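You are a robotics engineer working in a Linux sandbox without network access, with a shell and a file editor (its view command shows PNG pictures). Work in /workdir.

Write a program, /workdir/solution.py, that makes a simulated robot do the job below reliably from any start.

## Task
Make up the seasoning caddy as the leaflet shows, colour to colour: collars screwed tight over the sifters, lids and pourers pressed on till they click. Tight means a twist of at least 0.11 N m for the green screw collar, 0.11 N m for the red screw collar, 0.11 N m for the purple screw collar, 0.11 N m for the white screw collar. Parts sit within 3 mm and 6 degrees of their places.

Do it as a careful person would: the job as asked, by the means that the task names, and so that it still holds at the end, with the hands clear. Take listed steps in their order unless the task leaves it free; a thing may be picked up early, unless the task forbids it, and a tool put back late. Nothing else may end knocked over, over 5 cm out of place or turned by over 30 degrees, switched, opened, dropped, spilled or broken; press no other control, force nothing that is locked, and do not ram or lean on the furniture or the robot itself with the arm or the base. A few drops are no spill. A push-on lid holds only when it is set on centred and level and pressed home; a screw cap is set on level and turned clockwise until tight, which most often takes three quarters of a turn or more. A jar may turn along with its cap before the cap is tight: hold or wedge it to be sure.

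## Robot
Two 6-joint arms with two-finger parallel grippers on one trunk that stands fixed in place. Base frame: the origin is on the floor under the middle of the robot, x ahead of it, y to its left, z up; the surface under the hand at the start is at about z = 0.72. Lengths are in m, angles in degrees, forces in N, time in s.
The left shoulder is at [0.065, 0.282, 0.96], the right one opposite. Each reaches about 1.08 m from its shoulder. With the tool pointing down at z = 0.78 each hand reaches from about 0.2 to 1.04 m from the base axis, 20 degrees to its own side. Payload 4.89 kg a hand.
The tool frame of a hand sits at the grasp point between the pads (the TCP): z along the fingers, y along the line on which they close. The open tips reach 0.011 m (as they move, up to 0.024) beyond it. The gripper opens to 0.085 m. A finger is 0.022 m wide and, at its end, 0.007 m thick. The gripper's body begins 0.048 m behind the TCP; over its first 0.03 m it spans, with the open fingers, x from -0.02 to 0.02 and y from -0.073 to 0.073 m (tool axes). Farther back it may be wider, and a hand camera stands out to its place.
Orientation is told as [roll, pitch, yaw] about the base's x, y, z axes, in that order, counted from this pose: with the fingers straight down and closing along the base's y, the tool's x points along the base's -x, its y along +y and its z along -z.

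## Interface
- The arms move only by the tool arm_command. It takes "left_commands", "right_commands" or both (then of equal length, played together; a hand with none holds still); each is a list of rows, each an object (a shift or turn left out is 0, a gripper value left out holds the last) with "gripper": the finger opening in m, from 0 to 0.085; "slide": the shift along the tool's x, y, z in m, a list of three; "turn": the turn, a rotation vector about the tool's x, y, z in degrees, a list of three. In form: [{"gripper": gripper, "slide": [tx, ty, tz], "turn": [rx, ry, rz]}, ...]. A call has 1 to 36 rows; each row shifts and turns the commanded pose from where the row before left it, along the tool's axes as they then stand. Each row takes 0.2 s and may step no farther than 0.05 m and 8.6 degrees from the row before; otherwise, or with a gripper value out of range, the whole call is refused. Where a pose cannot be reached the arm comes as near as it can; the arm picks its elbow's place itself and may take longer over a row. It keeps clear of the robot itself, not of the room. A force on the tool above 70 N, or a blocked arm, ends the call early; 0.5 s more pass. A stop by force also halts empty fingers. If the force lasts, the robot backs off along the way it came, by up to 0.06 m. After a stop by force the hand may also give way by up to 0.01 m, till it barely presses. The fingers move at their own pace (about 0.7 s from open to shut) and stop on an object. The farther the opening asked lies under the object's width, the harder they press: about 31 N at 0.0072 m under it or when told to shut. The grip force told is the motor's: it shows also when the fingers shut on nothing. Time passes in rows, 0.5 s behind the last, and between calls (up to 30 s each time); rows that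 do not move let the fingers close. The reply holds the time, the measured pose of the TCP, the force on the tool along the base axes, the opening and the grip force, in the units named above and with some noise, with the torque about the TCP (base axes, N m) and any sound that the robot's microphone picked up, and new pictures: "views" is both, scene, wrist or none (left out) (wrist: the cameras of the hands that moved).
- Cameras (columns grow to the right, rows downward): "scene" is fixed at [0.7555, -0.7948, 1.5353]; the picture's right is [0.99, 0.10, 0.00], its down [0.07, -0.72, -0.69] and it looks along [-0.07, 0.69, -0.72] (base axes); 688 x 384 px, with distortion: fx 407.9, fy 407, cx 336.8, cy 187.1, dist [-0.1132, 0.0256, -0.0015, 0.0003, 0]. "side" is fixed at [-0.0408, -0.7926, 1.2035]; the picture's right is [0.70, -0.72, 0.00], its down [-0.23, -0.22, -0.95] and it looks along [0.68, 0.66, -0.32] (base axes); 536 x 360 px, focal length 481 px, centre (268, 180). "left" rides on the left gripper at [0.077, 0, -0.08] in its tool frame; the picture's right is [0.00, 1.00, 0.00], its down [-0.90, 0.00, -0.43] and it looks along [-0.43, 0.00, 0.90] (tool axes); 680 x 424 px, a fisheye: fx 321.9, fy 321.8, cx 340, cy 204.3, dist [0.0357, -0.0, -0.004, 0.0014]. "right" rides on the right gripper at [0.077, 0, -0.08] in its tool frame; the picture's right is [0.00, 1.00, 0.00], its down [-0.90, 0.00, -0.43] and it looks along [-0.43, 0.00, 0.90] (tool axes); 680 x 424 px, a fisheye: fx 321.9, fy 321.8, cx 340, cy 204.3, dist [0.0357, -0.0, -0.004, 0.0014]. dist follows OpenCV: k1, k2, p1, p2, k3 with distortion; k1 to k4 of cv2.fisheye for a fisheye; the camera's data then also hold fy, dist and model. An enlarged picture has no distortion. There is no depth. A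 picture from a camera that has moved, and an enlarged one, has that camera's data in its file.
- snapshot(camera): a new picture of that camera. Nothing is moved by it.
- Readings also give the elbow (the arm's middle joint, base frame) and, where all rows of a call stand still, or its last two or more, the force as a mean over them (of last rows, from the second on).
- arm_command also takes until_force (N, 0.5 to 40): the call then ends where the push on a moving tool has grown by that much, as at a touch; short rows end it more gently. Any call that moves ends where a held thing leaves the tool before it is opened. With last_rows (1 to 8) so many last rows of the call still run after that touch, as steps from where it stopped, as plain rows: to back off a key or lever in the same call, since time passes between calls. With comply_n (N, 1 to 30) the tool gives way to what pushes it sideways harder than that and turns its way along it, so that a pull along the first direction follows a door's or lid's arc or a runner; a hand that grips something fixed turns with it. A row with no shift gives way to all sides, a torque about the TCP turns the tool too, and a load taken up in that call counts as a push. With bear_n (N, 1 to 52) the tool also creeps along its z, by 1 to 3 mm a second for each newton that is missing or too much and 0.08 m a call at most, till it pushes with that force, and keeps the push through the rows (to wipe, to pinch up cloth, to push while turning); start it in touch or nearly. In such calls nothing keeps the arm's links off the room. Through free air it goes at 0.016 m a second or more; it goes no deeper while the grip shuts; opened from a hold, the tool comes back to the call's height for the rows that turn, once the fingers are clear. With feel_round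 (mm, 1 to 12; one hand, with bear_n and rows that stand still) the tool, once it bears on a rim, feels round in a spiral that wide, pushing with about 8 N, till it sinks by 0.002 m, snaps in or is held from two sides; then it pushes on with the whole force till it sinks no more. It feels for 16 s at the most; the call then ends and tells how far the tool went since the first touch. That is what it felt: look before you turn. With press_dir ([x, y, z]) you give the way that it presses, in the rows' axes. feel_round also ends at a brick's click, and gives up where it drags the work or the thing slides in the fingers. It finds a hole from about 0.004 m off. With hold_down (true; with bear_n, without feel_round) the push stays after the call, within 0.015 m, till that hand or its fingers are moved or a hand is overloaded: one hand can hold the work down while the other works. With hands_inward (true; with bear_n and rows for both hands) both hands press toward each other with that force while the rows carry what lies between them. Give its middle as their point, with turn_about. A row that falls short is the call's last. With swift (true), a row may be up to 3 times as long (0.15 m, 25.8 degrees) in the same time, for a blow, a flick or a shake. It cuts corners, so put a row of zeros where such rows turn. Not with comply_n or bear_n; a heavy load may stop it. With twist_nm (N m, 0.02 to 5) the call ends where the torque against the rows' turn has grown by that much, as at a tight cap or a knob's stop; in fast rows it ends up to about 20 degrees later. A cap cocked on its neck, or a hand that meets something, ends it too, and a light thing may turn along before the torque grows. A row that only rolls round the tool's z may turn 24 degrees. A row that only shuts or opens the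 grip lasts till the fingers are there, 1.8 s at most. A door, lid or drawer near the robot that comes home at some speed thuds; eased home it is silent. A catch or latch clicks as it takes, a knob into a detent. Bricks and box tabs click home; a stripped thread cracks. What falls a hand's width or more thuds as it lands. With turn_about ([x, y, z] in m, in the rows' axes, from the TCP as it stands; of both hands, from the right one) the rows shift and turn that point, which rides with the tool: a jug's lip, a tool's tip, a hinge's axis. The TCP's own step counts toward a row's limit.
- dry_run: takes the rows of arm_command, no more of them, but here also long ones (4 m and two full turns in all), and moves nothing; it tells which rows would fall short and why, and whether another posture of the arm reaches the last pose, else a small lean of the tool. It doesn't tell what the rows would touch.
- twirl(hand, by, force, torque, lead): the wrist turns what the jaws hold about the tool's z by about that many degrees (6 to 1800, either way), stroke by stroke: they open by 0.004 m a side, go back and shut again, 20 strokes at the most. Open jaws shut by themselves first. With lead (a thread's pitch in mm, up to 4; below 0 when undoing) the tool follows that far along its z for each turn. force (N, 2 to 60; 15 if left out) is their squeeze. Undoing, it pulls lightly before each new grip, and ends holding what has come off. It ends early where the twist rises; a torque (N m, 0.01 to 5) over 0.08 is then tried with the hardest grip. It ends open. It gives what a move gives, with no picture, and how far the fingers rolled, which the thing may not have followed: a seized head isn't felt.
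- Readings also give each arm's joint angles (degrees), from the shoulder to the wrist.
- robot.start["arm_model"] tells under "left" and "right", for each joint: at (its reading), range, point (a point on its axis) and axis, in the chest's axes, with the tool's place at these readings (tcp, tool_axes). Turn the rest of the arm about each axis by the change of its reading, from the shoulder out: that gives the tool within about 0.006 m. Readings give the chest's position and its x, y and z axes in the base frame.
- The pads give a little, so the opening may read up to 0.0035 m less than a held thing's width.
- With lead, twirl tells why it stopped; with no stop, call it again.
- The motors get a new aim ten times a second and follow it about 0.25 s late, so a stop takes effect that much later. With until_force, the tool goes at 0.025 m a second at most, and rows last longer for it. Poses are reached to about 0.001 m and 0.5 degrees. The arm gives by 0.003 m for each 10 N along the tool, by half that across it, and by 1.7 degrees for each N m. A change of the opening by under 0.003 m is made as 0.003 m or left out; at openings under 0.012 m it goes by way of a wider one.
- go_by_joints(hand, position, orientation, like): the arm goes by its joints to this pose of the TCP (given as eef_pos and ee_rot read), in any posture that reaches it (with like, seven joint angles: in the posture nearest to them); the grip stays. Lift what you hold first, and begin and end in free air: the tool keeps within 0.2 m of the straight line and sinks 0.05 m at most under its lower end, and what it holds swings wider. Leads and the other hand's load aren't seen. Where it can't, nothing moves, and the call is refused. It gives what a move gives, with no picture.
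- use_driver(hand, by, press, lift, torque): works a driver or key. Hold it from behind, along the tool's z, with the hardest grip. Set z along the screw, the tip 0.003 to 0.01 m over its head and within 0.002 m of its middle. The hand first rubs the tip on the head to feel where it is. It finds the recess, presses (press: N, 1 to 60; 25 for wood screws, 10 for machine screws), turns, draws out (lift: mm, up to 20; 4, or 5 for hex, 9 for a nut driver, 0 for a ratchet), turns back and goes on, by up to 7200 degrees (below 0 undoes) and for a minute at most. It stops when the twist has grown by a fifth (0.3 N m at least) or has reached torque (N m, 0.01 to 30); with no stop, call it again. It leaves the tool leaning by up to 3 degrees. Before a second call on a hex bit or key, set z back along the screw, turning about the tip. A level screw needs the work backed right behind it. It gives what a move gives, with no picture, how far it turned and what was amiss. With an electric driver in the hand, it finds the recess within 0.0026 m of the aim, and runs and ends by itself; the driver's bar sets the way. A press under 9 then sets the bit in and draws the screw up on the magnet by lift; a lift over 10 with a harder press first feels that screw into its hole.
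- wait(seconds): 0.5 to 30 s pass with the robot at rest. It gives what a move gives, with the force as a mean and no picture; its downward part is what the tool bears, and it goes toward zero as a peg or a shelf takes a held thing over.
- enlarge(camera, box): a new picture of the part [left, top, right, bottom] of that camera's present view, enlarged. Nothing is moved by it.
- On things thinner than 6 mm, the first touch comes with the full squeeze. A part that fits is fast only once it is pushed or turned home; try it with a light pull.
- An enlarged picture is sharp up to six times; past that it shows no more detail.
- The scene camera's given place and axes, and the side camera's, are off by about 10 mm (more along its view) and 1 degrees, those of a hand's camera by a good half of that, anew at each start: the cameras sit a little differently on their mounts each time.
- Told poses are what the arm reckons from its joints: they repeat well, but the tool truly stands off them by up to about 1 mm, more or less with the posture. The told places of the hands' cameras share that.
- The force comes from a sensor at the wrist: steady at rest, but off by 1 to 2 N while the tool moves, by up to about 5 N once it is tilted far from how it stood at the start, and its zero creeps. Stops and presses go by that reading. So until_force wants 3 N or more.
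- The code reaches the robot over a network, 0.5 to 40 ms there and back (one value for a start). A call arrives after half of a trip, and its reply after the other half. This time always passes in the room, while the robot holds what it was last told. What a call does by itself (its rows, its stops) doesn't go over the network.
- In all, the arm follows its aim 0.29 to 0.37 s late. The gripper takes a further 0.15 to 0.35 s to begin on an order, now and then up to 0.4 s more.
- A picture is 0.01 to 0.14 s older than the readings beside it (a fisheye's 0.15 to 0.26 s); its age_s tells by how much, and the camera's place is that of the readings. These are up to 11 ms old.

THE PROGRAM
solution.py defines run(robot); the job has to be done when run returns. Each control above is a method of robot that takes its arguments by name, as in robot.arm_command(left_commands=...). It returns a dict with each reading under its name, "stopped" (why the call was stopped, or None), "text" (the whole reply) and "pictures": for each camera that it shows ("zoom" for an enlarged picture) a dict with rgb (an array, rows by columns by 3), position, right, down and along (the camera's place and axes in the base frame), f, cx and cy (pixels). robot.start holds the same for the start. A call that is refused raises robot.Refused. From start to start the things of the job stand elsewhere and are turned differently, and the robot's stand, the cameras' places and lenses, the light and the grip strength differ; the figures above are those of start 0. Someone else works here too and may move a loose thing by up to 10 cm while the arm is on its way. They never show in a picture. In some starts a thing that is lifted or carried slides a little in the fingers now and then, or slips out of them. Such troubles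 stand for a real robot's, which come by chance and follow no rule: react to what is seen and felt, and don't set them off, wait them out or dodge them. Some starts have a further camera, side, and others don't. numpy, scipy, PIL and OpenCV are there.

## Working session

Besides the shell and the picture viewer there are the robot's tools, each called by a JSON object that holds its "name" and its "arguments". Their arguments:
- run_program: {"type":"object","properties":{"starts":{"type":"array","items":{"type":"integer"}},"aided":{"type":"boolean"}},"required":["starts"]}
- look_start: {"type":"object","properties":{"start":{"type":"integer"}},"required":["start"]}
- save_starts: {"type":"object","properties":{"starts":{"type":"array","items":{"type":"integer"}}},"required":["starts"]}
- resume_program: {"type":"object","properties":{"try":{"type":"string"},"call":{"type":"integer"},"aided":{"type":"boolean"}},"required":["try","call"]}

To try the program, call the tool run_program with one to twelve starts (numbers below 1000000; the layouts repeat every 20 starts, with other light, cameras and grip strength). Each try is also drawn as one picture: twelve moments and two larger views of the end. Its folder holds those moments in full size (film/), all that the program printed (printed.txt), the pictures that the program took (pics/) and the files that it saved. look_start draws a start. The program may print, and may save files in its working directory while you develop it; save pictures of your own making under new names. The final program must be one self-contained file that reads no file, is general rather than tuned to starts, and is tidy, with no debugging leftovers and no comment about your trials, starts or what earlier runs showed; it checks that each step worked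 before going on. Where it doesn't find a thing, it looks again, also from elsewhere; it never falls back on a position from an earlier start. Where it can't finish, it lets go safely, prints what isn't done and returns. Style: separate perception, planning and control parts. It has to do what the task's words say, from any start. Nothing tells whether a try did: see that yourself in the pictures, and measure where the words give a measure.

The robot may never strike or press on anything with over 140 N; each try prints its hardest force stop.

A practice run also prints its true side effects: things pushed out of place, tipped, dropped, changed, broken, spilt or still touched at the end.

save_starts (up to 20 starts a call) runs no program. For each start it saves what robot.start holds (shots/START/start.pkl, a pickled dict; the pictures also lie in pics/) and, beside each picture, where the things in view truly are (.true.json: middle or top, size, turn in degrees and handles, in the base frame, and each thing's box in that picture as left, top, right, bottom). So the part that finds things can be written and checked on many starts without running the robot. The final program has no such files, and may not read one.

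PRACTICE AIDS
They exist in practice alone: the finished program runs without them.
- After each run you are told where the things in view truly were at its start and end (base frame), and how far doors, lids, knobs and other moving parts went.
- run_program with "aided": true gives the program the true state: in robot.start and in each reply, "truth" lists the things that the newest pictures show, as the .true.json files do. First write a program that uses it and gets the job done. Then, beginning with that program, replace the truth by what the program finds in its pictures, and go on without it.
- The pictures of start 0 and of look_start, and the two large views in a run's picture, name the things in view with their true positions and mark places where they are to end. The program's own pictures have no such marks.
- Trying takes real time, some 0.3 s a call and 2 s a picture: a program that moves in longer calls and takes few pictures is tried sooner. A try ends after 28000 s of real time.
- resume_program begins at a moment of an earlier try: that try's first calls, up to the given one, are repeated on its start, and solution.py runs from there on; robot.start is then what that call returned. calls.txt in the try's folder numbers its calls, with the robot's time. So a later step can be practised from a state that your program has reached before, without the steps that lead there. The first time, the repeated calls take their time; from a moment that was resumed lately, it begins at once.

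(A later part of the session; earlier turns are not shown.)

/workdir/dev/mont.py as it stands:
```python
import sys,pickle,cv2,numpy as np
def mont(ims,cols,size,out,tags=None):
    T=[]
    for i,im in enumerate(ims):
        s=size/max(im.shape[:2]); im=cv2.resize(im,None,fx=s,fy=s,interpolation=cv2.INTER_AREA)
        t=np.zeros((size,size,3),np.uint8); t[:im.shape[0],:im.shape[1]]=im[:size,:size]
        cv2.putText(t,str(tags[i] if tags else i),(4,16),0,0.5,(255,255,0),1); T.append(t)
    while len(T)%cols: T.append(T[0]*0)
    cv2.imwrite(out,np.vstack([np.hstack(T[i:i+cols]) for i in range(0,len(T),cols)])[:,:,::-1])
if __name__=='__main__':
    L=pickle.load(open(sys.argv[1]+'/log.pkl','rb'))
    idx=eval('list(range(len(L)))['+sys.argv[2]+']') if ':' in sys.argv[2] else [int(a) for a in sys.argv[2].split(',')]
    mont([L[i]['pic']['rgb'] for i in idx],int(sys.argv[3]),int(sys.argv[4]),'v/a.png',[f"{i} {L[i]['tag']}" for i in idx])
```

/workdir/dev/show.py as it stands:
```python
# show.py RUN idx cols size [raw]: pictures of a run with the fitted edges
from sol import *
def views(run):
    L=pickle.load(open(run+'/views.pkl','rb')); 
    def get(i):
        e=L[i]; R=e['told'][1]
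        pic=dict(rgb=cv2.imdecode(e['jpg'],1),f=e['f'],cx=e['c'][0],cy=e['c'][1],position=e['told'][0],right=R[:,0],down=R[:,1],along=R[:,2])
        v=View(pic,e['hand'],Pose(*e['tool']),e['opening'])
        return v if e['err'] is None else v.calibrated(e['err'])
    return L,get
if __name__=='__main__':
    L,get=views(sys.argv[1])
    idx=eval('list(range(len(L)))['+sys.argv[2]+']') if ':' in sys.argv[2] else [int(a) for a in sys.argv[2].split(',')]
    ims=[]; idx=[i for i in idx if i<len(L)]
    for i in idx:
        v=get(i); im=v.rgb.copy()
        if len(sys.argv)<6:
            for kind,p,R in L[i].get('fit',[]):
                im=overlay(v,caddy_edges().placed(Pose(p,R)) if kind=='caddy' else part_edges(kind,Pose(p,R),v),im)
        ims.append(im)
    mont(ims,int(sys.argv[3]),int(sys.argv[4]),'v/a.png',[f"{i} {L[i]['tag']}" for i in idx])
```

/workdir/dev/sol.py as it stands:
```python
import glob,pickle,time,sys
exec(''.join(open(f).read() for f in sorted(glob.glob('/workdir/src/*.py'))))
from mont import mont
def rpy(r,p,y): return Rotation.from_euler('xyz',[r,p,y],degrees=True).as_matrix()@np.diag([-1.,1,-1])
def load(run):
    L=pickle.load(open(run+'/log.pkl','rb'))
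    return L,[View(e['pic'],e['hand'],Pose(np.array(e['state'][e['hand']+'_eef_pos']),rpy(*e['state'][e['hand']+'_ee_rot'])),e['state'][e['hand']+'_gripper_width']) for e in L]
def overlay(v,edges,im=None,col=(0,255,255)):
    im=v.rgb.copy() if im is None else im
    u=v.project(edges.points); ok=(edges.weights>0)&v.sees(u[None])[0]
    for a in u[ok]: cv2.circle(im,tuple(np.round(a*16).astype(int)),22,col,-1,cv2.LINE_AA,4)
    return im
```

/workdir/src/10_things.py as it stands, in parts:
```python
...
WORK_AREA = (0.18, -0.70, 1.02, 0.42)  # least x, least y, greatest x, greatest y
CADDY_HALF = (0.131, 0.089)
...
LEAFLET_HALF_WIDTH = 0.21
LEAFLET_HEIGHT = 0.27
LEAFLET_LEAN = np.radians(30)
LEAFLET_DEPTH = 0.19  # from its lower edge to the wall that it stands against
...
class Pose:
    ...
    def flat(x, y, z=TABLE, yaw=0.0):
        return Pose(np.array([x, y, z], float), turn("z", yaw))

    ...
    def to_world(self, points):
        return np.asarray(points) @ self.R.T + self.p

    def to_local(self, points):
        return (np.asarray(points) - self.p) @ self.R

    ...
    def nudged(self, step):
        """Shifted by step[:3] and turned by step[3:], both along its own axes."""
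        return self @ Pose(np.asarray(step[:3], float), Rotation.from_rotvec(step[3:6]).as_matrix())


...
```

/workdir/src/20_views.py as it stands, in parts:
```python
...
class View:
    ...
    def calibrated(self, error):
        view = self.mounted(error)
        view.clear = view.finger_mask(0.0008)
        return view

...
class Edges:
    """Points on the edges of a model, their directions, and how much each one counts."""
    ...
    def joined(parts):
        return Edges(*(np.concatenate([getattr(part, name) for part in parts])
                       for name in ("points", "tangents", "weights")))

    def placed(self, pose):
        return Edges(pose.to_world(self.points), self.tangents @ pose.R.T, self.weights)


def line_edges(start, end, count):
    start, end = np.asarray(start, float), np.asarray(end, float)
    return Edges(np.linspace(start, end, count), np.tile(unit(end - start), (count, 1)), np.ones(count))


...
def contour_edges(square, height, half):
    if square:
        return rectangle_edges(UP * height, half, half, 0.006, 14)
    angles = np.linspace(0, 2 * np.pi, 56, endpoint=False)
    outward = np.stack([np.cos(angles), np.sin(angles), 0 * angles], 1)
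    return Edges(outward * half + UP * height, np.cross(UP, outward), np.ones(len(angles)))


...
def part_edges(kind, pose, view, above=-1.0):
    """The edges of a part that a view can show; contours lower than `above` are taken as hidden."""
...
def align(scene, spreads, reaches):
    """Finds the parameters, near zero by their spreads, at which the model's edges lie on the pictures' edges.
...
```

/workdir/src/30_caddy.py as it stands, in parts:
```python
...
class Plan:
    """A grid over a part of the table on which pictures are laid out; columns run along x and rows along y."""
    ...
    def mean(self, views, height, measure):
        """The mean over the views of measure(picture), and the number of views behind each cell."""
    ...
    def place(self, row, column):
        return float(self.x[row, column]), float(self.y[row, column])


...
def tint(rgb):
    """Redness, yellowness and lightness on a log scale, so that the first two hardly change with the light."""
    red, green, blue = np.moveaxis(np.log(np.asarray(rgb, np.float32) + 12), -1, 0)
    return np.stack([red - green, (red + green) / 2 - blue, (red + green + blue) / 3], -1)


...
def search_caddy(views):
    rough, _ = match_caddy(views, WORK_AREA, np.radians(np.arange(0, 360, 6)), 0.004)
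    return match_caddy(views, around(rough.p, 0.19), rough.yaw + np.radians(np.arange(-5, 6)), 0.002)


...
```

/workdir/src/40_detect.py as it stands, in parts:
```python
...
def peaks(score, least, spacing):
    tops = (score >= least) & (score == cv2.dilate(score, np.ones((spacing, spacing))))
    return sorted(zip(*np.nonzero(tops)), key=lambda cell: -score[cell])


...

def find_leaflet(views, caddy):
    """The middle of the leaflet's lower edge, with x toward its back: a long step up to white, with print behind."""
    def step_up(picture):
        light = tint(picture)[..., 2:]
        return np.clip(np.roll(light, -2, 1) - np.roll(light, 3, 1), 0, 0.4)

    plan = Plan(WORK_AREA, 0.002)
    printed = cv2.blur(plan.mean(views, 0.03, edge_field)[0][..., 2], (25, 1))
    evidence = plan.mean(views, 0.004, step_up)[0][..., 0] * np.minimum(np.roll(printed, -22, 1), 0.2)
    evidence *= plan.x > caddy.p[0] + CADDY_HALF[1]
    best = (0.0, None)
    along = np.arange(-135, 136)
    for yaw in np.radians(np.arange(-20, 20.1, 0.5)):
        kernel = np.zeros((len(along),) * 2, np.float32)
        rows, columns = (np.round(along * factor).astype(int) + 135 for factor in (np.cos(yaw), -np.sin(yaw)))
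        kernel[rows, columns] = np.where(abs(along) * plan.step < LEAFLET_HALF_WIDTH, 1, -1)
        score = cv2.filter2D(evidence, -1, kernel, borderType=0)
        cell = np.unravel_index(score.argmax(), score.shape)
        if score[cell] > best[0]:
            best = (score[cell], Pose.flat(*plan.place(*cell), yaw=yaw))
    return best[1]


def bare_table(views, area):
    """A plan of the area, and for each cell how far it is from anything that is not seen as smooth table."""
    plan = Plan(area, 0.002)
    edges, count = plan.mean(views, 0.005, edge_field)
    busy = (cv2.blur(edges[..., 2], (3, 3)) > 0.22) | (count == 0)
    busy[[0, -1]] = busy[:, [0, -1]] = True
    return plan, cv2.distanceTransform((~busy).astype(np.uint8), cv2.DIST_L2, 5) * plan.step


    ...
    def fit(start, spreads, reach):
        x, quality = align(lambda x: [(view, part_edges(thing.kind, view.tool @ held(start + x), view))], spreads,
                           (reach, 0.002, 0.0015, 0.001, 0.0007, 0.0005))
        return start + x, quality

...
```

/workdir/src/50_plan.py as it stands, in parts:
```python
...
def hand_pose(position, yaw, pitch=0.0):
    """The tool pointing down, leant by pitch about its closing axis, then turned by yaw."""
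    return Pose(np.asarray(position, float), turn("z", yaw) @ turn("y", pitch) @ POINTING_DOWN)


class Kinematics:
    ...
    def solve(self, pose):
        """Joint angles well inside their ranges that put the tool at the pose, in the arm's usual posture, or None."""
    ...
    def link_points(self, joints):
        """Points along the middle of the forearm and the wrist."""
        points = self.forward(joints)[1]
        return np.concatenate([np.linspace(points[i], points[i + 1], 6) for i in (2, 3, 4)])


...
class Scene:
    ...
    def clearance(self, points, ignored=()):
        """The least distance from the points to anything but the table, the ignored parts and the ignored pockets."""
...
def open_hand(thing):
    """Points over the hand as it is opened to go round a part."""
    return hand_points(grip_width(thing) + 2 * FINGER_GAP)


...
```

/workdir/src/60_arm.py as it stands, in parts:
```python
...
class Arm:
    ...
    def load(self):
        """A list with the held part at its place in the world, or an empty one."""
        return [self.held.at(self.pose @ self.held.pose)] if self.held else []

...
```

```bash
cd /workdir; f=runs/019_start0/trace.txt; wc -l $f; grep -E "^calibrate|^#|proud|heard|twirl" $f | cut -c1-170 | sed 's/stopped: the twist at the wrist//' | awk 'NR<=95'
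```

```text
311 runs/019_start0/trace.txt
# 0.0 first_survey
calibrate [5.2, 1.3, -4.9] [ 0.3  -0.04 -0.63] [615.2, -100.2, 720.0] -90.01 q 0.94
calibrate [0.8, 5.2, -7.0] [-0.52  0.39  0.42] [615.2, -100.2, 720.0] -90.01 q 0.82
# 79.5 fill jar white
# 103.5 take right white jar ([768.7, -82.1, 781.5], -12, 'lean', 0)
# 138.9 fill jar purple
# 138.9 take right purple jar ([773.3, -208.5, 781.5], -8, 'lean', 0)
# 171.3 fill jar red
# 171.3 take right red jar ([753.5, -336.4, 781.5], -19, 'lean', 0)
# 177.8 recover the red jar is not where it was
# 179.6 look_round [753.5, -336.4, 763.0]
# 191.6 take right red jar ([753.7, -284.4, 781.5], -20, 'lean', 0)
# 226.6 fill jar green
# 226.6 take right green jar ([473.7, -220.3, 781.5], -16, 'lean', 0)
# 259.1 fill sifter white
# 266.8 take left sifter ([699.1, 274.7, 749.4], -15, 'lean', 0)
# 282.9 put_down left 
# 302.2 take right sifter ([549.2, 163.4, 749.4], 55, 'lean', 0)
# 337.0 fill sifter purple
# 337.0 take right sifter ([672.3, 199.0, 749.4], 45, 'lean', 0)
# 366.6 fill sifter red
# 366.6 take right sifter ([441.2, -9.8, 749.4], 45, 'lean', 0)
# 395.9 fill sifter green
# 402.5 take left sifter ([851.8, 234.1, 749.4], -15, 'lean', 0)
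# 419.1 put_down left 
# 440.8 take right sifter ([548.4, 164.1, 749.4], 55, 'lean', 0)
# 472.7 fill collar white
# 472.7 take right white collar ([449.5, -100.7, 744.7], 45, 'lean', 0)
    569.9 twirl {'hand': 'right', 'by': 1260, 'force': 20, 'torque': 0.25, 'lead': 3.0} [655.9, -182.2, 833.2] F [0.3, 0.6, -0.8] T [-0.1, 0.04, 0.02] w 0.068 ['fingers r
# 571.4 press_top collar white 4
  proud -0.6
# 579.2 square_up white
# 594.3 fill collar purple
# 594.3 take right purple collar ([596.8, 83.0, 744.7], -60, 'lean', 0)
    694.3 twirl {'hand': 'right', 'by': 1260, 'force': 20, 'torque': 0.25, 'lead': 3.0} [655.6, -18.5, 831.7] F [0.6, 0.0, -0.1] T [-0.01, 0.09, 0.05] w 0.07 ['fingers ro
# 696.0 press_top collar purple 4
  proud -0.2
# 704.2 square_up purple
# 719.9 fill collar red
# 719.9 take right red collar ([511.4, 93.4, 744.7], 45, 'lean', 0)
    817.6 twirl {'hand': 'right', 'by': 1260, 'force': 20, 'torque': 0.25, 'lead': 3.0} [573.6, -181.9, 831.0] F [0.5, 0.6, -0.9] T [-0.1, 0.09, 0.04] w 0.07 ['fingers ro
# 819.3 press_top collar red 4
  proud -0.1
# 827.5 square_up red
# 827.5 fill collar green
# 827.5 take right green collar ([685.6, 126.6, 744.7], 30, 'lean', 0)
    926.5 twirl {'hand': 'right', 'by': 1260, 'force': 20, 'torque': 0.25, 'lead': 3.0} [575.6, -17.2, 831.5] F [0.5, 0.6, -0.6] T [-0.11, 0.09, 0.04] w 0.0692 ['fingers 
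# 928.2 press_top collar green 4
  proud -0.1
# 944.4 square_up green
# 944.4 fill lid white
# 952.5 take left white lid ([740.4, 210.0, 745.1], -15, 'lean', 0)
# 969.2 put_down left 
# 990.3 take right white lid ([548.5, 164.3, 745.1], 55, 'lean', 0)
    1026.6 arm_command {'until_force': 15} [654.9, -182.7, 846.7] F [1.3, 0.8, 1.7] T [-0.11, 0.14, 0.05] w 0.0428 ['heard: snap', 'stopped in row 11 (right hand): UF']
# 1029.6 fill lid purple
# 1029.6 take right purple lid ([594.1, 215.3, 745.1], 45, 'lean', 0)
    1060.2 arm_command {'until_force': 15} [658.6, -18.8, 847.4] F [0.4, 0.5, 1.3] T [-0.11, 0.08, 0.07] w 0.0424 ['heard: snap', 'stopped in row 12 (right hand): UF']
# 1062.9 fill lid red
# 1069.5 take left red lid ([862.2, 152.9, 745.1], -15, 'lean', 0)
# 1081.1 recover the red lid is not where it was
# 1082.8 look_round [863.5, 152.9, 725.5]
# 1093.0 take left red lid ([862.7, 152.8, 745.1], -15, 'lean', 0)
# 1103.8 recover the red lid is not where it was
# 1105.5 look_round [863.3, 153.1, 725.5]
# 1116.9 take left red lid ([862.7, 152.8, 745.1], 45, 'lean', 0)
# 1134.0 put_down left 
# 1156.1 take right red lid ([548.1, 163.7, 745.1], 115, 'lean', 0)
    1189.4 arm_command {'until_force': 15} [572.3, -180.2, 846.6] F [0.5, 0.6, 1.0] T [-0.13, 0.03, 0.06] w 0.0428 ['heard: snap', 'stopped in row 11 (right hand): UF']
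# 1192.4 fill lid green
# 1192.4 take right green lid ([479.8, 202.7, 745.1], 60, 'lean', 0)
    1223.9 arm_command {'until_force': 15} [576.0, -17.9, 846.1] F [0.5, 0.0, 1.1] T [0.0, 0.03, 0.05] w 0.0424 ['heard: snap', 'stopped in row 11 (right hand): UF']
# 1232.9 fill cruet brown
# 1232.9 take right brown cruet ([879.5, -443.4, 803.5], 27, 'lean', 0)
# 1247.3 recover the brown cruet is not where it was
# 1249.1 look_round [880.3, -443.4, 783.0]
# 1259.9 take right brown cruet ([879.5, -443.6, 803.5], 26, 'lean', 0)
# 1272.8 recover the brown cruet is not where it was
# 1274.6 look_round [880.5, -443.3, 783.0]
# 1286.4 take right brown cruet ([879.7, -443.7, 803.5], 27, 'lean', 0)
# 1299.6 recover the brown cruet is not where it was
# 1301.3 look_round [880.7, -443.5, 783.0]
# 1313.2 take right brown cruet ([879.6, -443.6, 803.5], -64, 'lean', 0)
# 1327.0 recover the brown cruet is not where it was
# 1328.8 look_round [879.1, -443.9, 783.0]
# 1341.8 take right brown cruet ([879.8, -443.6, 803.5], 27, 'lean', 0)
# 1369.2 recover the brown cruet has shifted in the fingers
# 1372.4 put_down right 
# 1388.0 take right brown cruet ([547.6, 164.4, 803.5], 29, 'lean', 0)
# 1398.5 recover the brown cruet is not where it was
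# 1400.2 look_round [546.6, 164.8, 783.0]
# 1431.8 take right brown cruet ([545.2, 165.1, 803.5], 120, 'lean', 0)
# 1447.2 recover the brown cruet is not where it was
# 1449.0 look_round [546.0, 166.5, 783.0]
# 1479.4 take right brown cruet ([545.2, 165.0, 803.5], -60, 'lean', 0)
```

```bash
cd /workdir; f=runs/019_start0/trace.txt; sed -n '/fill cruet brown/,$p' $f | grep -v "^  loose" | cut -c1-170 | head -50
```

```text
# 1232.9 fill cruet brown
# 1232.9 take right brown cruet ([879.5, -443.4, 803.5], 27, 'lean', 0)
 pic 183 table brown cruet [880.3, -443.4, 720.0] d [0.8, -0.0] 0.1 q 0.74
 pic 184 table brown cruet [881.3, -443.2, 720.0] d [0.9, 0.3] -0.0 q 0.45
# 1247.3 recover the brown cruet is not where it was
# 1249.1 look_round [880.3, -443.4, 783.0]
# 1259.9 take right brown cruet ([879.5, -443.6, 803.5], 26, 'lean', 0)
 pic 188 table brown cruet [880.5, -443.3, 720.0] d [1.0, 0.2] 0.4 q 0.77
 pic 189 table brown cruet [881.3, -443.4, 720.0] d [0.8, -0.0] -0.1 q 0.5
# 1272.8 recover the brown cruet is not where it was
# 1274.6 look_round [880.5, -443.3, 783.0]
# 1286.4 take right brown cruet ([879.7, -443.7, 803.5], 27, 'lean', 0)
 pic 193 table brown cruet [880.7, -443.5, 720.0] d [1.0, 0.2] 0.3 q 0.76
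 pic 194 table brown cruet [881.5, -443.3, 720.0] d [0.8, 0.2] -0.0 q 0.37
# 1299.6 recover the brown cruet is not where it was
# 1301.3 look_round [880.7, -443.5, 783.0]
# 1313.2 take right brown cruet ([879.6, -443.6, 803.5], -64, 'lean', 0)
 pic 198 table brown cruet [879.1, -443.9, 720.0] d [-0.5, -0.3] 0.5 q 0.74
 pic 199 table brown cruet [878.9, -445.1, 720.0] d [-0.1, -1.1] -0.1 q 0.42
# 1327.0 recover the brown cruet is not where it was
# 1328.8 look_round [879.1, -443.9, 783.0]
# 1341.8 take right brown cruet ([879.8, -443.6, 803.5], 27, 'lean', 0)
 pic 203 table brown cruet [880.4, -443.4, 720.0] d [0.6, 0.3] 0.3 q 0.79
 pic 204 table brown cruet [881.0, -443.6, 720.0] d [0.5, -0.3] -0.1 q 0.52
 pic 205 hand brown cruet [-0.8, -1.5, 82.7] d [-0.3, -1.5, 0.0] [-0.0, -0.0, -0.2] q 0.4 w 0.048
 pic 206 caddy [615.5, -100.2] d [0.1, -0.5] 0.1 q 0.98
 pic 207 hand brown cruet [-0.9, -1.8, 82.7] d [-0.0, -0.3, -0.0] [-0.0, -0.0, 0.0] q 0.38 w 0.048
# 1369.2 recover the brown cruet has shifted in the fingers
# 1372.4 put_down right 
 pic 208 hand brown cruet [-0.8, -1.5, 82.7] d [-0.0, 0.0, 0.0] [-0.0, -0.0, 0.1] q 0.45 w 0.048
    1384.5 arm_command {'until_force': 4} [546.4, 165.0, 802.9] F [-0.7, -0.2, -3.2] T [-0.03, -0.09, 0.06] w 0.048 ['stopped in row 9 (right hand): UF']
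# 1388.0 take right brown cruet ([547.6, 164.4, 803.5], 29, 'lean', 0)
 pic 209 table brown cruet [546.6, 164.8, 720.0] d [-0.9, 0.3] 0.4 q 0.72
 pic 210 table brown cruet [547.5, 164.9, 720.0] d [0.8, 0.1] -0.1 q 0.44
# 1398.5 recover the brown cruet is not where it was
# 1400.2 look_round [546.6, 164.8, 783.0]
# 1431.8 take right brown cruet ([545.2, 165.1, 803.5], 120, 'lean', 0)
 pic 214 table brown cruet [546.0, 166.5, 720.0] d [0.8, 1.4] -0.2 q 0.71
 pic 215 table brown cruet [545.9, 167.3, 720.0] d [-0.1, 0.8] -0.1 q 0.37
# 1447.2 recover the brown cruet is not where it was
# 1449.0 look_round [546.0, 166.5, 783.0]
# 1479.4 take right brown cruet ([545.2, 165.0, 803.5], -60, 'lean', 0)
 pic 219 table brown cruet [545.3, 163.9, 720.0] d [0.1, -1.1] -0.3 q 0.64
 pic 220 table brown cruet [545.4, 163.1, 720.0] d [0.1, -0.7] -0.3 q 0.42
# 1494.8 withdraw
```

```bash
cd /workdir; f=runs/019_start0/trace.txt; sed -n '/fill lid red/,/put_down/p' $f | grep -v "^  loose" | cut -c1-150 | head -12;  sed -n '/fill collar green/,/fill lid white/p' $f | cut -c1-150 | tail -9; n=$(sed -n '/fill lid red/,/put_down/p' $f | grep -m1 -oP "pic \K\d+"); PYTHONPATH=$PYTHONPATH:dev python3 dev/show.py runs/019_start0 183,184,205,214,215,$n,$((n+1)),$((n+6)) 4 450
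```

```text
# 1062.9 fill lid red
# 1069.5 take left red lid ([862.2, 152.9, 745.1], -15, 'lean', 0)
 pic 153 table red lid [863.5, 152.9, 720.0] d [1.4, 0.0] 0.0 q 0.9
    1081.1 arm_command {'until_force': 5} [864.1, 153.2, 765.7] F [0.2, -0.9, -0.8] T [0.13, 0.02, -0.02] w 0.0517 ['stopped in row 2 (left hand): UF'
# 1081.1 recover the red lid is not where it was
# 1082.8 look_round [863.5, 152.9, 725.5]
# 1093.0 take left red lid ([862.7, 152.8, 745.1], -15, 'lean', 0)
 pic 157 table red lid [863.3, 153.1, 720.0] d [0.7, 0.3] 0.0 q 0.91
    1103.8 arm_command {'until_force': 5} [863.4, 152.9, 747.5] F [-0.4, -1.0, -0.4] T [0.15, -0.06, -0.02] w 0.0517 ['stopped in row 7 (left hand): U
# 1103.8 recover the red lid is not where it was
# 1105.5 look_round [863.3, 153.1, 725.5]
# 1116.9 take left red lid ([862.7, 152.8, 745.1], 45, 'lean', 0)
    935.0 arm_command {'until_force': 4} [573.6, -18.0, 851.7] F [-0.4, -0.2, -0.3] T [0.01, 0.01, 0.05] w 0.0293 ['stopped in row 10 (right hand): UF
  proud -0.1
 pic 129 top green collar [574.3, -18.4, 806.0] d [0.3, -0.0] 0.0 q 0.27
 pic 130 caddy [615.3, -99.7] d [-0.0, 0.6] -0.6 q 0.97
 pic 131 top green collar [575.6, -16.5, 806.0] d [0.9, 0.9] 0.0 q 0.96
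# 944.4 square_up green
 pic 132 top green jar [575.6, -16.9, 730.0] d [0.6, 0.4] -2.5 q 0.61
STATE s_collar 944.4
# 944.4 fill lid white
```

View /workdir/v/a.png

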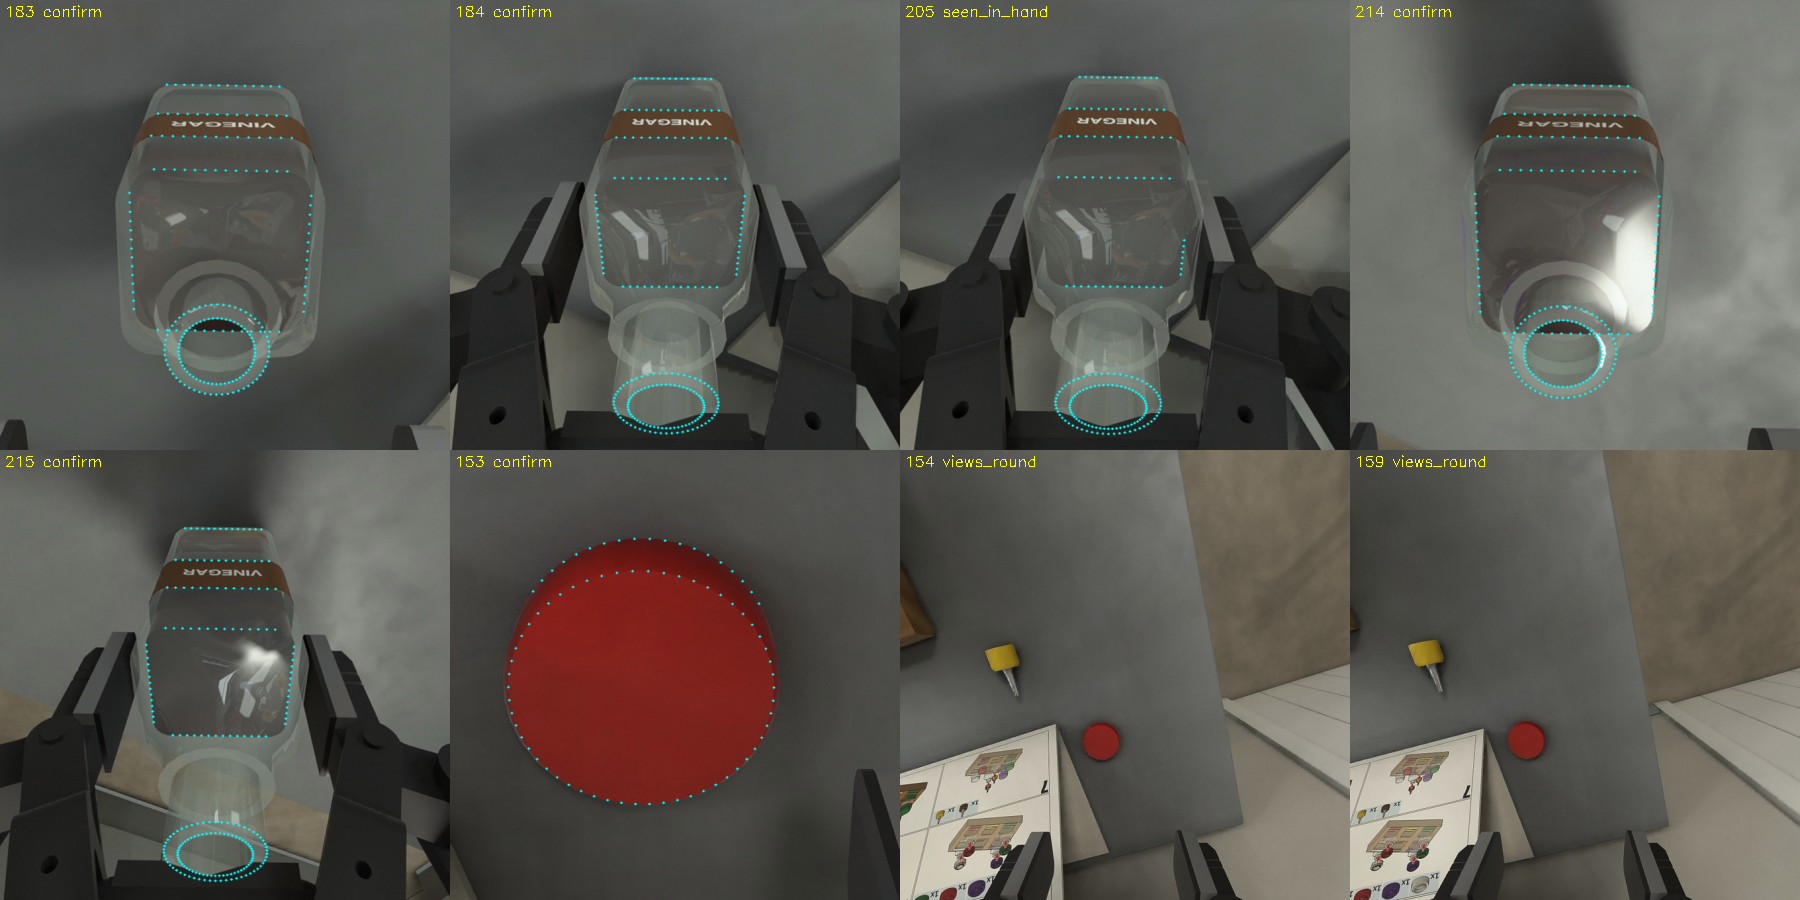

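```bash
cd /workdir; cat > dev/st.py <<'E'
from show import *
np.set_printoptions(suppress=True,linewidth=220)
def state(path):
    G=globals()
    def back(o):
        if isinstance(o, tuple) and len(o) == 3 and isinstance(o[0], str) and o[0] == '@':
            x = object.__new__(G[o[1]]); x.__dict__.update(back(o[2])); return x
        if isinstance(o, dict): return {k: back(v) for k, v in o.items()}
        if isinstance(o, list): return [back(v) for v in o]
        if isinstance(o, tuple): return tuple(back(v) for v in o)
        return o
    S=back(pickle.load(open(path,'rb'))); return S['job']['scene'],{a['hand']:a['chain'] for a in S['arms']}
def mm(v): return (np.asarray(v)*1000).round(1).tolist()
def leaflet_edges(P):
    w=LEAFLET_HALF_WIDTH; t=np.array([np.tan(LEAFLET_LEAN),0,1])*LEAFLET_HEIGHT
    return Edges.joined([line_edges((0,-w,0),(0,w,0),60)]+[line_edges((0,s*w,0),t+(0,s*w,0),40) for s in (-1,1)]+[line_edges(t+(0,-w,0),t+(0,w,0),60)]+[line_edges((0,s*w,0),(LEAFLET_DEPTH,s*w,0),20) for s in (-1,1)]+[line_edges((LEAFLET_DEPTH,-.5,0),(LEAFLET_DEPTH,.5,0),60)]).placed(P)
E
cat > dev/m13.py <<'E'
from st import *
L,get=views('runs/019_start0'); sc,ch=state('runs/019_start0/s_collar.pkl')
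print(mm(sc.leaflet.p),np.degrees(sc.leaflet.yaw))
t=[t for t in sc.loose if t.kind=='lid' and t.colour=='red'][0]
for z in (.7657,.7475):
  g=hand_pose((.8635,.153,z),np.radians(-15)); P=g.to_world(open_hand(t)); print(sc.clearance(P,[t]), mm(sc.leaflet.to_local(P)[:,1].min()), sc.clearance(ch['left'].link_points(ch['left'].solve(g)),[t]))
ims=[overlay(get(i),leaflet_edges(sc.leaflet)) for i in (154,155,156)]
v=get(129); ims.append(overlay(v,part_edges('collar',Pose(*L[129]['fit'][0][1:]),v)))
mont(ims,4,450,'v/a.png')
E
PYTHONPATH=$PYTHONPATH:dev python3 dev/m13.py
```

```text
[1020.0, -524.0, 720.0] -0.0
0.054716576618373036 608.1 0.15979987367492132
0.04083486517144419 608.1 0.1415998867743793
```

View /workdir/v/a.png

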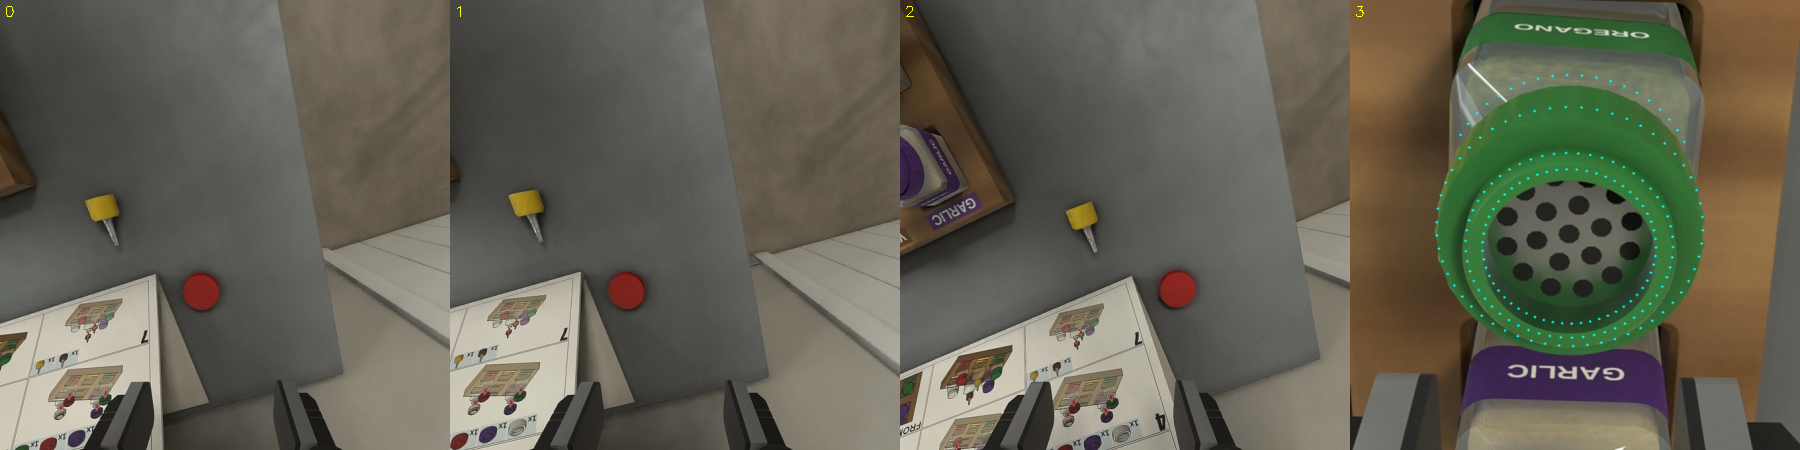

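```bash
cd /workdir; cat dev/t4.py | head -30; python3 - <<'E'
def sub(p,a,b,n=1):
    s=open(p).read(); assert s.count(a)>=1,(p,a); open(p,'w').write(s.replace(a,b))
def cut(p,a,b,new):
    s=open(p).read(); i=s.index(a); j=s.index(b,i) if b else len(s); open(p,'w').write(s[:i]+new+s[j:])
cut('src/40_detect.py','def find_leaflet(','def bare_table','''def leaflet_edges():
    half, top = LEAFLET_HALF_WIDTH, np.array([np.tan(LEAFLET_LEAN), 0, 1]) * LEAFLET_HEIGHT
    sides = [line_edges((0, side, 0) + 0.05 * top, (0, side, 0) + 0.5 * top, 20) for side in (-half, half)]
    return Edges.joined(sides + [line_edges((0, 0.01 - half, 0), (0, half - 0.01, 0), 40)])


def find_leaflet(views, caddy):
    """The middle of the leaflet's lower edge, with x toward its back, and the quality of the fit.

    That edge shows as a long step up to white with print behind it, somewhere beyond the caddy.
    """
    def step_up(picture):
        light = np.pad(tint(picture)[..., 2:], ((0, 0), (3, 2), (0, 0)), mode="edge")
        return np.clip(light[:, 5:] - light[:, :-5], 0, 0.4)

    plan = Plan(WORK_AREA, 0.002)
    printed = cv2.blur(plan.mean(views, 0.03, edge_field)[0][..., 2], (25, 1))
    evidence = plan.mean(views, 0.004, step_up)[0][..., 0] * np.minimum(np.pad(printed, ((0, 0), (0, 22)))[:, 22:], 0.2)
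    evidence *= plan.x > caddy.p[0] + CADDY_HALF[1]
    along = np.arange(-135, 136)
    yaws = np.radians(np.arange(-20, 20.1, 0.5))
    score, best_yaw = np.zeros_like(evidence), np.zeros_like(evidence)
    for yaw in yaws:
        kernel = np.zeros((len(along),) * 2, np.float32)
        rows, columns = (np.round(along * factor).astype(int) + 135 for factor in (np.cos(yaw), -np.sin(yaw)))
        kernel[rows, columns] = np.where(abs(along) * plan.step < LEAFLET_HALF_WIDTH, 1, -1)
        here = cv2.filter2D(evidence, -1, kernel, borderType=0)
        best_yaw[here > score] = yaw
        score = np.maximum(score, here)
    fits = []
    for cell in peaks(score, 0.4 * score.max(), 21)[:4]:
        guess = Pose.flat(*plan.place(*cell), yaw=best_yaw[cell])
        near = sorted(views, key=lambda view: np.linalg.norm(view.camera.p - guess.p))[:8]
        x, quality = align(lambda x: [(view, leaflet_edges().placed(guess.nudged(x))) for view in near],
                           (0.005, 0.02, 0, 0, 0, 0.02), (0.02, 0.015, 0.01, 0.006, 0.004, 0.003))
        fits.append((guess.nudged(x), quality))
    return max(fits, key=lambda fit: fit[1])


''')
E
cat > dev/t6.py <<'E'
from st import *
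import sol
def survey(run):
    if '005' in run:
        L,V=load(run); full={h:[v for v,e in zip(V,L) if v.hand==h and e.get('tag','').startswith('cal')] for h in ('right','left')}
        return L,V
    L,get=views(run); err={e['hand']:e['err'] for e in L if e['err'] is not None}
    return L,[get(i).calibrated(err[e['hand']]) for i,e in enumerate(L[:15])]
ims=[]
for run in sys.argv[1:]:
    L,V=survey(run); c,_=search_caddy(V); t=time.time(); P,q=find_leaflet(V,c); print(run,len(V),mm(P.p),round(np.degrees(P.yaw),1),round(q,2),round(time.time()-t,1))
    v=min(V,key=lambda v:np.linalg.norm(v.camera.p-P.to_world([0,.15,0]))); ims.append(overlay(v,leaflet_edges(P)))
mont(ims,6,300,'v/a.png')
E
sed -i 's/^def leaflet_edges(P)/def leaflet_box(P)/' dev/st.py; sed -i 's/leaflet_edges(P)/leaflet_box(P)/' dev/t6.py
PYTHONPATH=$PYTHONPATH:dev python3 dev/t6.py runs/019_start0 runs/005_start?
```

```text
from sol import *
ims=[]
for run in sys.argv[1:]:
    L,V=load(run); E,p,R=pickle.load(open(run+'/cal.pkl','rb')); caddy=Pose(p,R)
    V=[v.calibrated(E[v.hand]) for v,e in zip(V,L) if e['tag']=='survey']
    t=time.time(); lf=find_leaflet(V,caddy)
    def out(m):
        l=lf.to_local(m); return (abs(caddy.to_local(m)[:2])<np.array(CADDY_HALF)+0.005).all() or (l[0]>0 and abs(l[1])<0.21) or l[0]>0.19
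    D=detect(V,WORK_AREA,list(SHAPES),out)
    names=[str(d) for d in D]; want=['sifter']*4+[f'{c} {k}' for k in SHAPES if k!='sifter' for c in SHAPES[k].colours]
    extra=[]
    for d in D:
        if str(d) in want: want.remove(str(d)); low=d.score
        else: extra.append((str(d),round(float(d.score),2),d.middle[:2].round(3).tolist()))
    print(run,lf.p[:2].round(3),np.degrees(lf.yaw).round(),'missing',want,'extra',extra,'lowest',round(low,2),round(time.time()-t,1))
    plan=Plan(WORK_AREA,0.002); im=plan.mean(V,0.005,lambda p:p)[0].astype(np.uint8)[::-1].copy()
    px=lambda p:(int((p[0]-WORK_AREA[0])/0.002),im.shape[0]-int((p[1]-WORK_AREA[1])/0.002))
    for d in D:
        cv2.putText(im,d.colour[:1]+d.kind[:2]+('L' if d.lying else ''),px(d.middle+[0.015,0,0]),0,0.4,(0,255,255),1)
        if d.lying: cv2.line(im,px(d.middle),px(d.pose.to_world(UP*0.05)),(255,0,255))
    cv2.polylines(im,[np.array([px(lf.to_world([a,b,0])) for a,b in((0,.21),(0,-.21),(.19,-.21),(.19,.21))])],True,(255,0,0))
    ims.append(im)
while len(ims)%5: ims.append(ims[0]*0)
cv2.imwrite('v/a.png',cv2.resize(np.vstack([np.hstack(ims[i:i+5]) for i in range(0,len(ims),5)]),None,fx=.9,fy=.9,interpolation=cv2.INTER_AREA)[...,::-1])
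runs/019_start0 15 [827.4, -100.3, 720.0] -0.0 0.7 0.9
runs/005_start0 13 [831.2, -102.5, 720.0] -0.2 0.61 0.8
runs/005_start1 13 [876.8, -101.4, 720.0] -0.8 0.56 0.9
runs/005_start2 13 [822.5, -193.0, 720.0] -0.8 0.7 0.9
runs/005_start3 13 [832.1, -99.3, 720.0] 0.1 0.77 0.9
runs/005_start4 13 [702.6, -92.9, 720.0] 0.8 0.56 0.9
runs/005_start5 13 [879.1, -50.6, 720.0] 0.4 0.72 0.9
runs/005_start6 13 [911.1, -50.1, 720.0] 0.1 0.58 0.9
runs/005_start7 13 [782.6, -196.2, 720.0] 0.4 0.66 0.9
runs/005_start8 13 [768.3, -54.7, 720.0] 0.0 0.66 0.9
runs/005_start9 13 [729.3, -53.0, 720.0] 0.8 0.55 0.8
```

View /workdir/v/a.png

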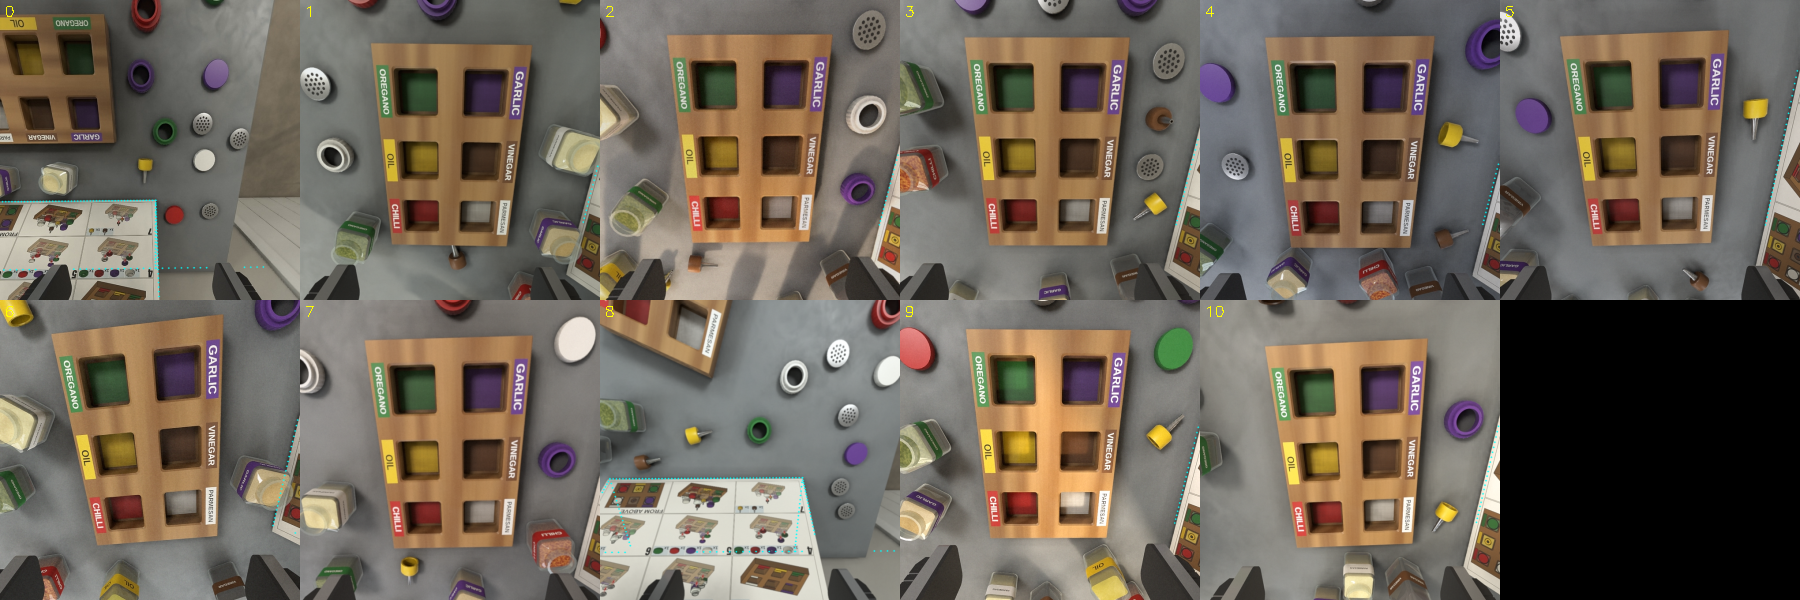

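```bash
cd /workdir; cat > dev/m14.py <<'E'
from st import *
L,get=views('runs/019_start0'); L2,get2=views('runs/014_start2'); G=pickle.load(open('runs/014_start2/G.pkl','rb'))
print([(k,c,idx) for k,c,p,R,idx in G.values() if k=='cruet'])
oil=[g for g in G.values() if g[0]=='cruet' and g[1]=='yellow'][0]
ims=[]
def enh(v): 
    a=v.rgb.astype(np.float32); lo,hi=np.percentile(a,(2,96)); return np.clip((a-lo)/(hi-lo)*255,0,255).astype(np.uint8)
for v,P in ((get(184),Pose(*L[183]['fit'][0][1:])),(get(215),Pose(*L[214]['fit'][0][1:])),(get2(oil[4][1]),Pose(oil[2],oil[3]))):
    e=Edges.joined([contour_edges(False,.107,.0135),contour_edges(False,.126,.0103),contour_edges(True,.0794,.0217),contour_edges(True,.0594,.024),contour_edges(True,.0373,.024)]).placed(P)
    ims.append(overlay(v,e,enh(v)))
mont(ims,3,620,'v/a.png')
E
PYTHONPATH=$PYTHONPATH:dev python3 dev/m14.py
```

```text
[('cruet', 'yellow', [45, 46, 47, 48, 49, 50]), ('cruet', 'brown', [73, 74, 75, 76, 77, 78])]
```

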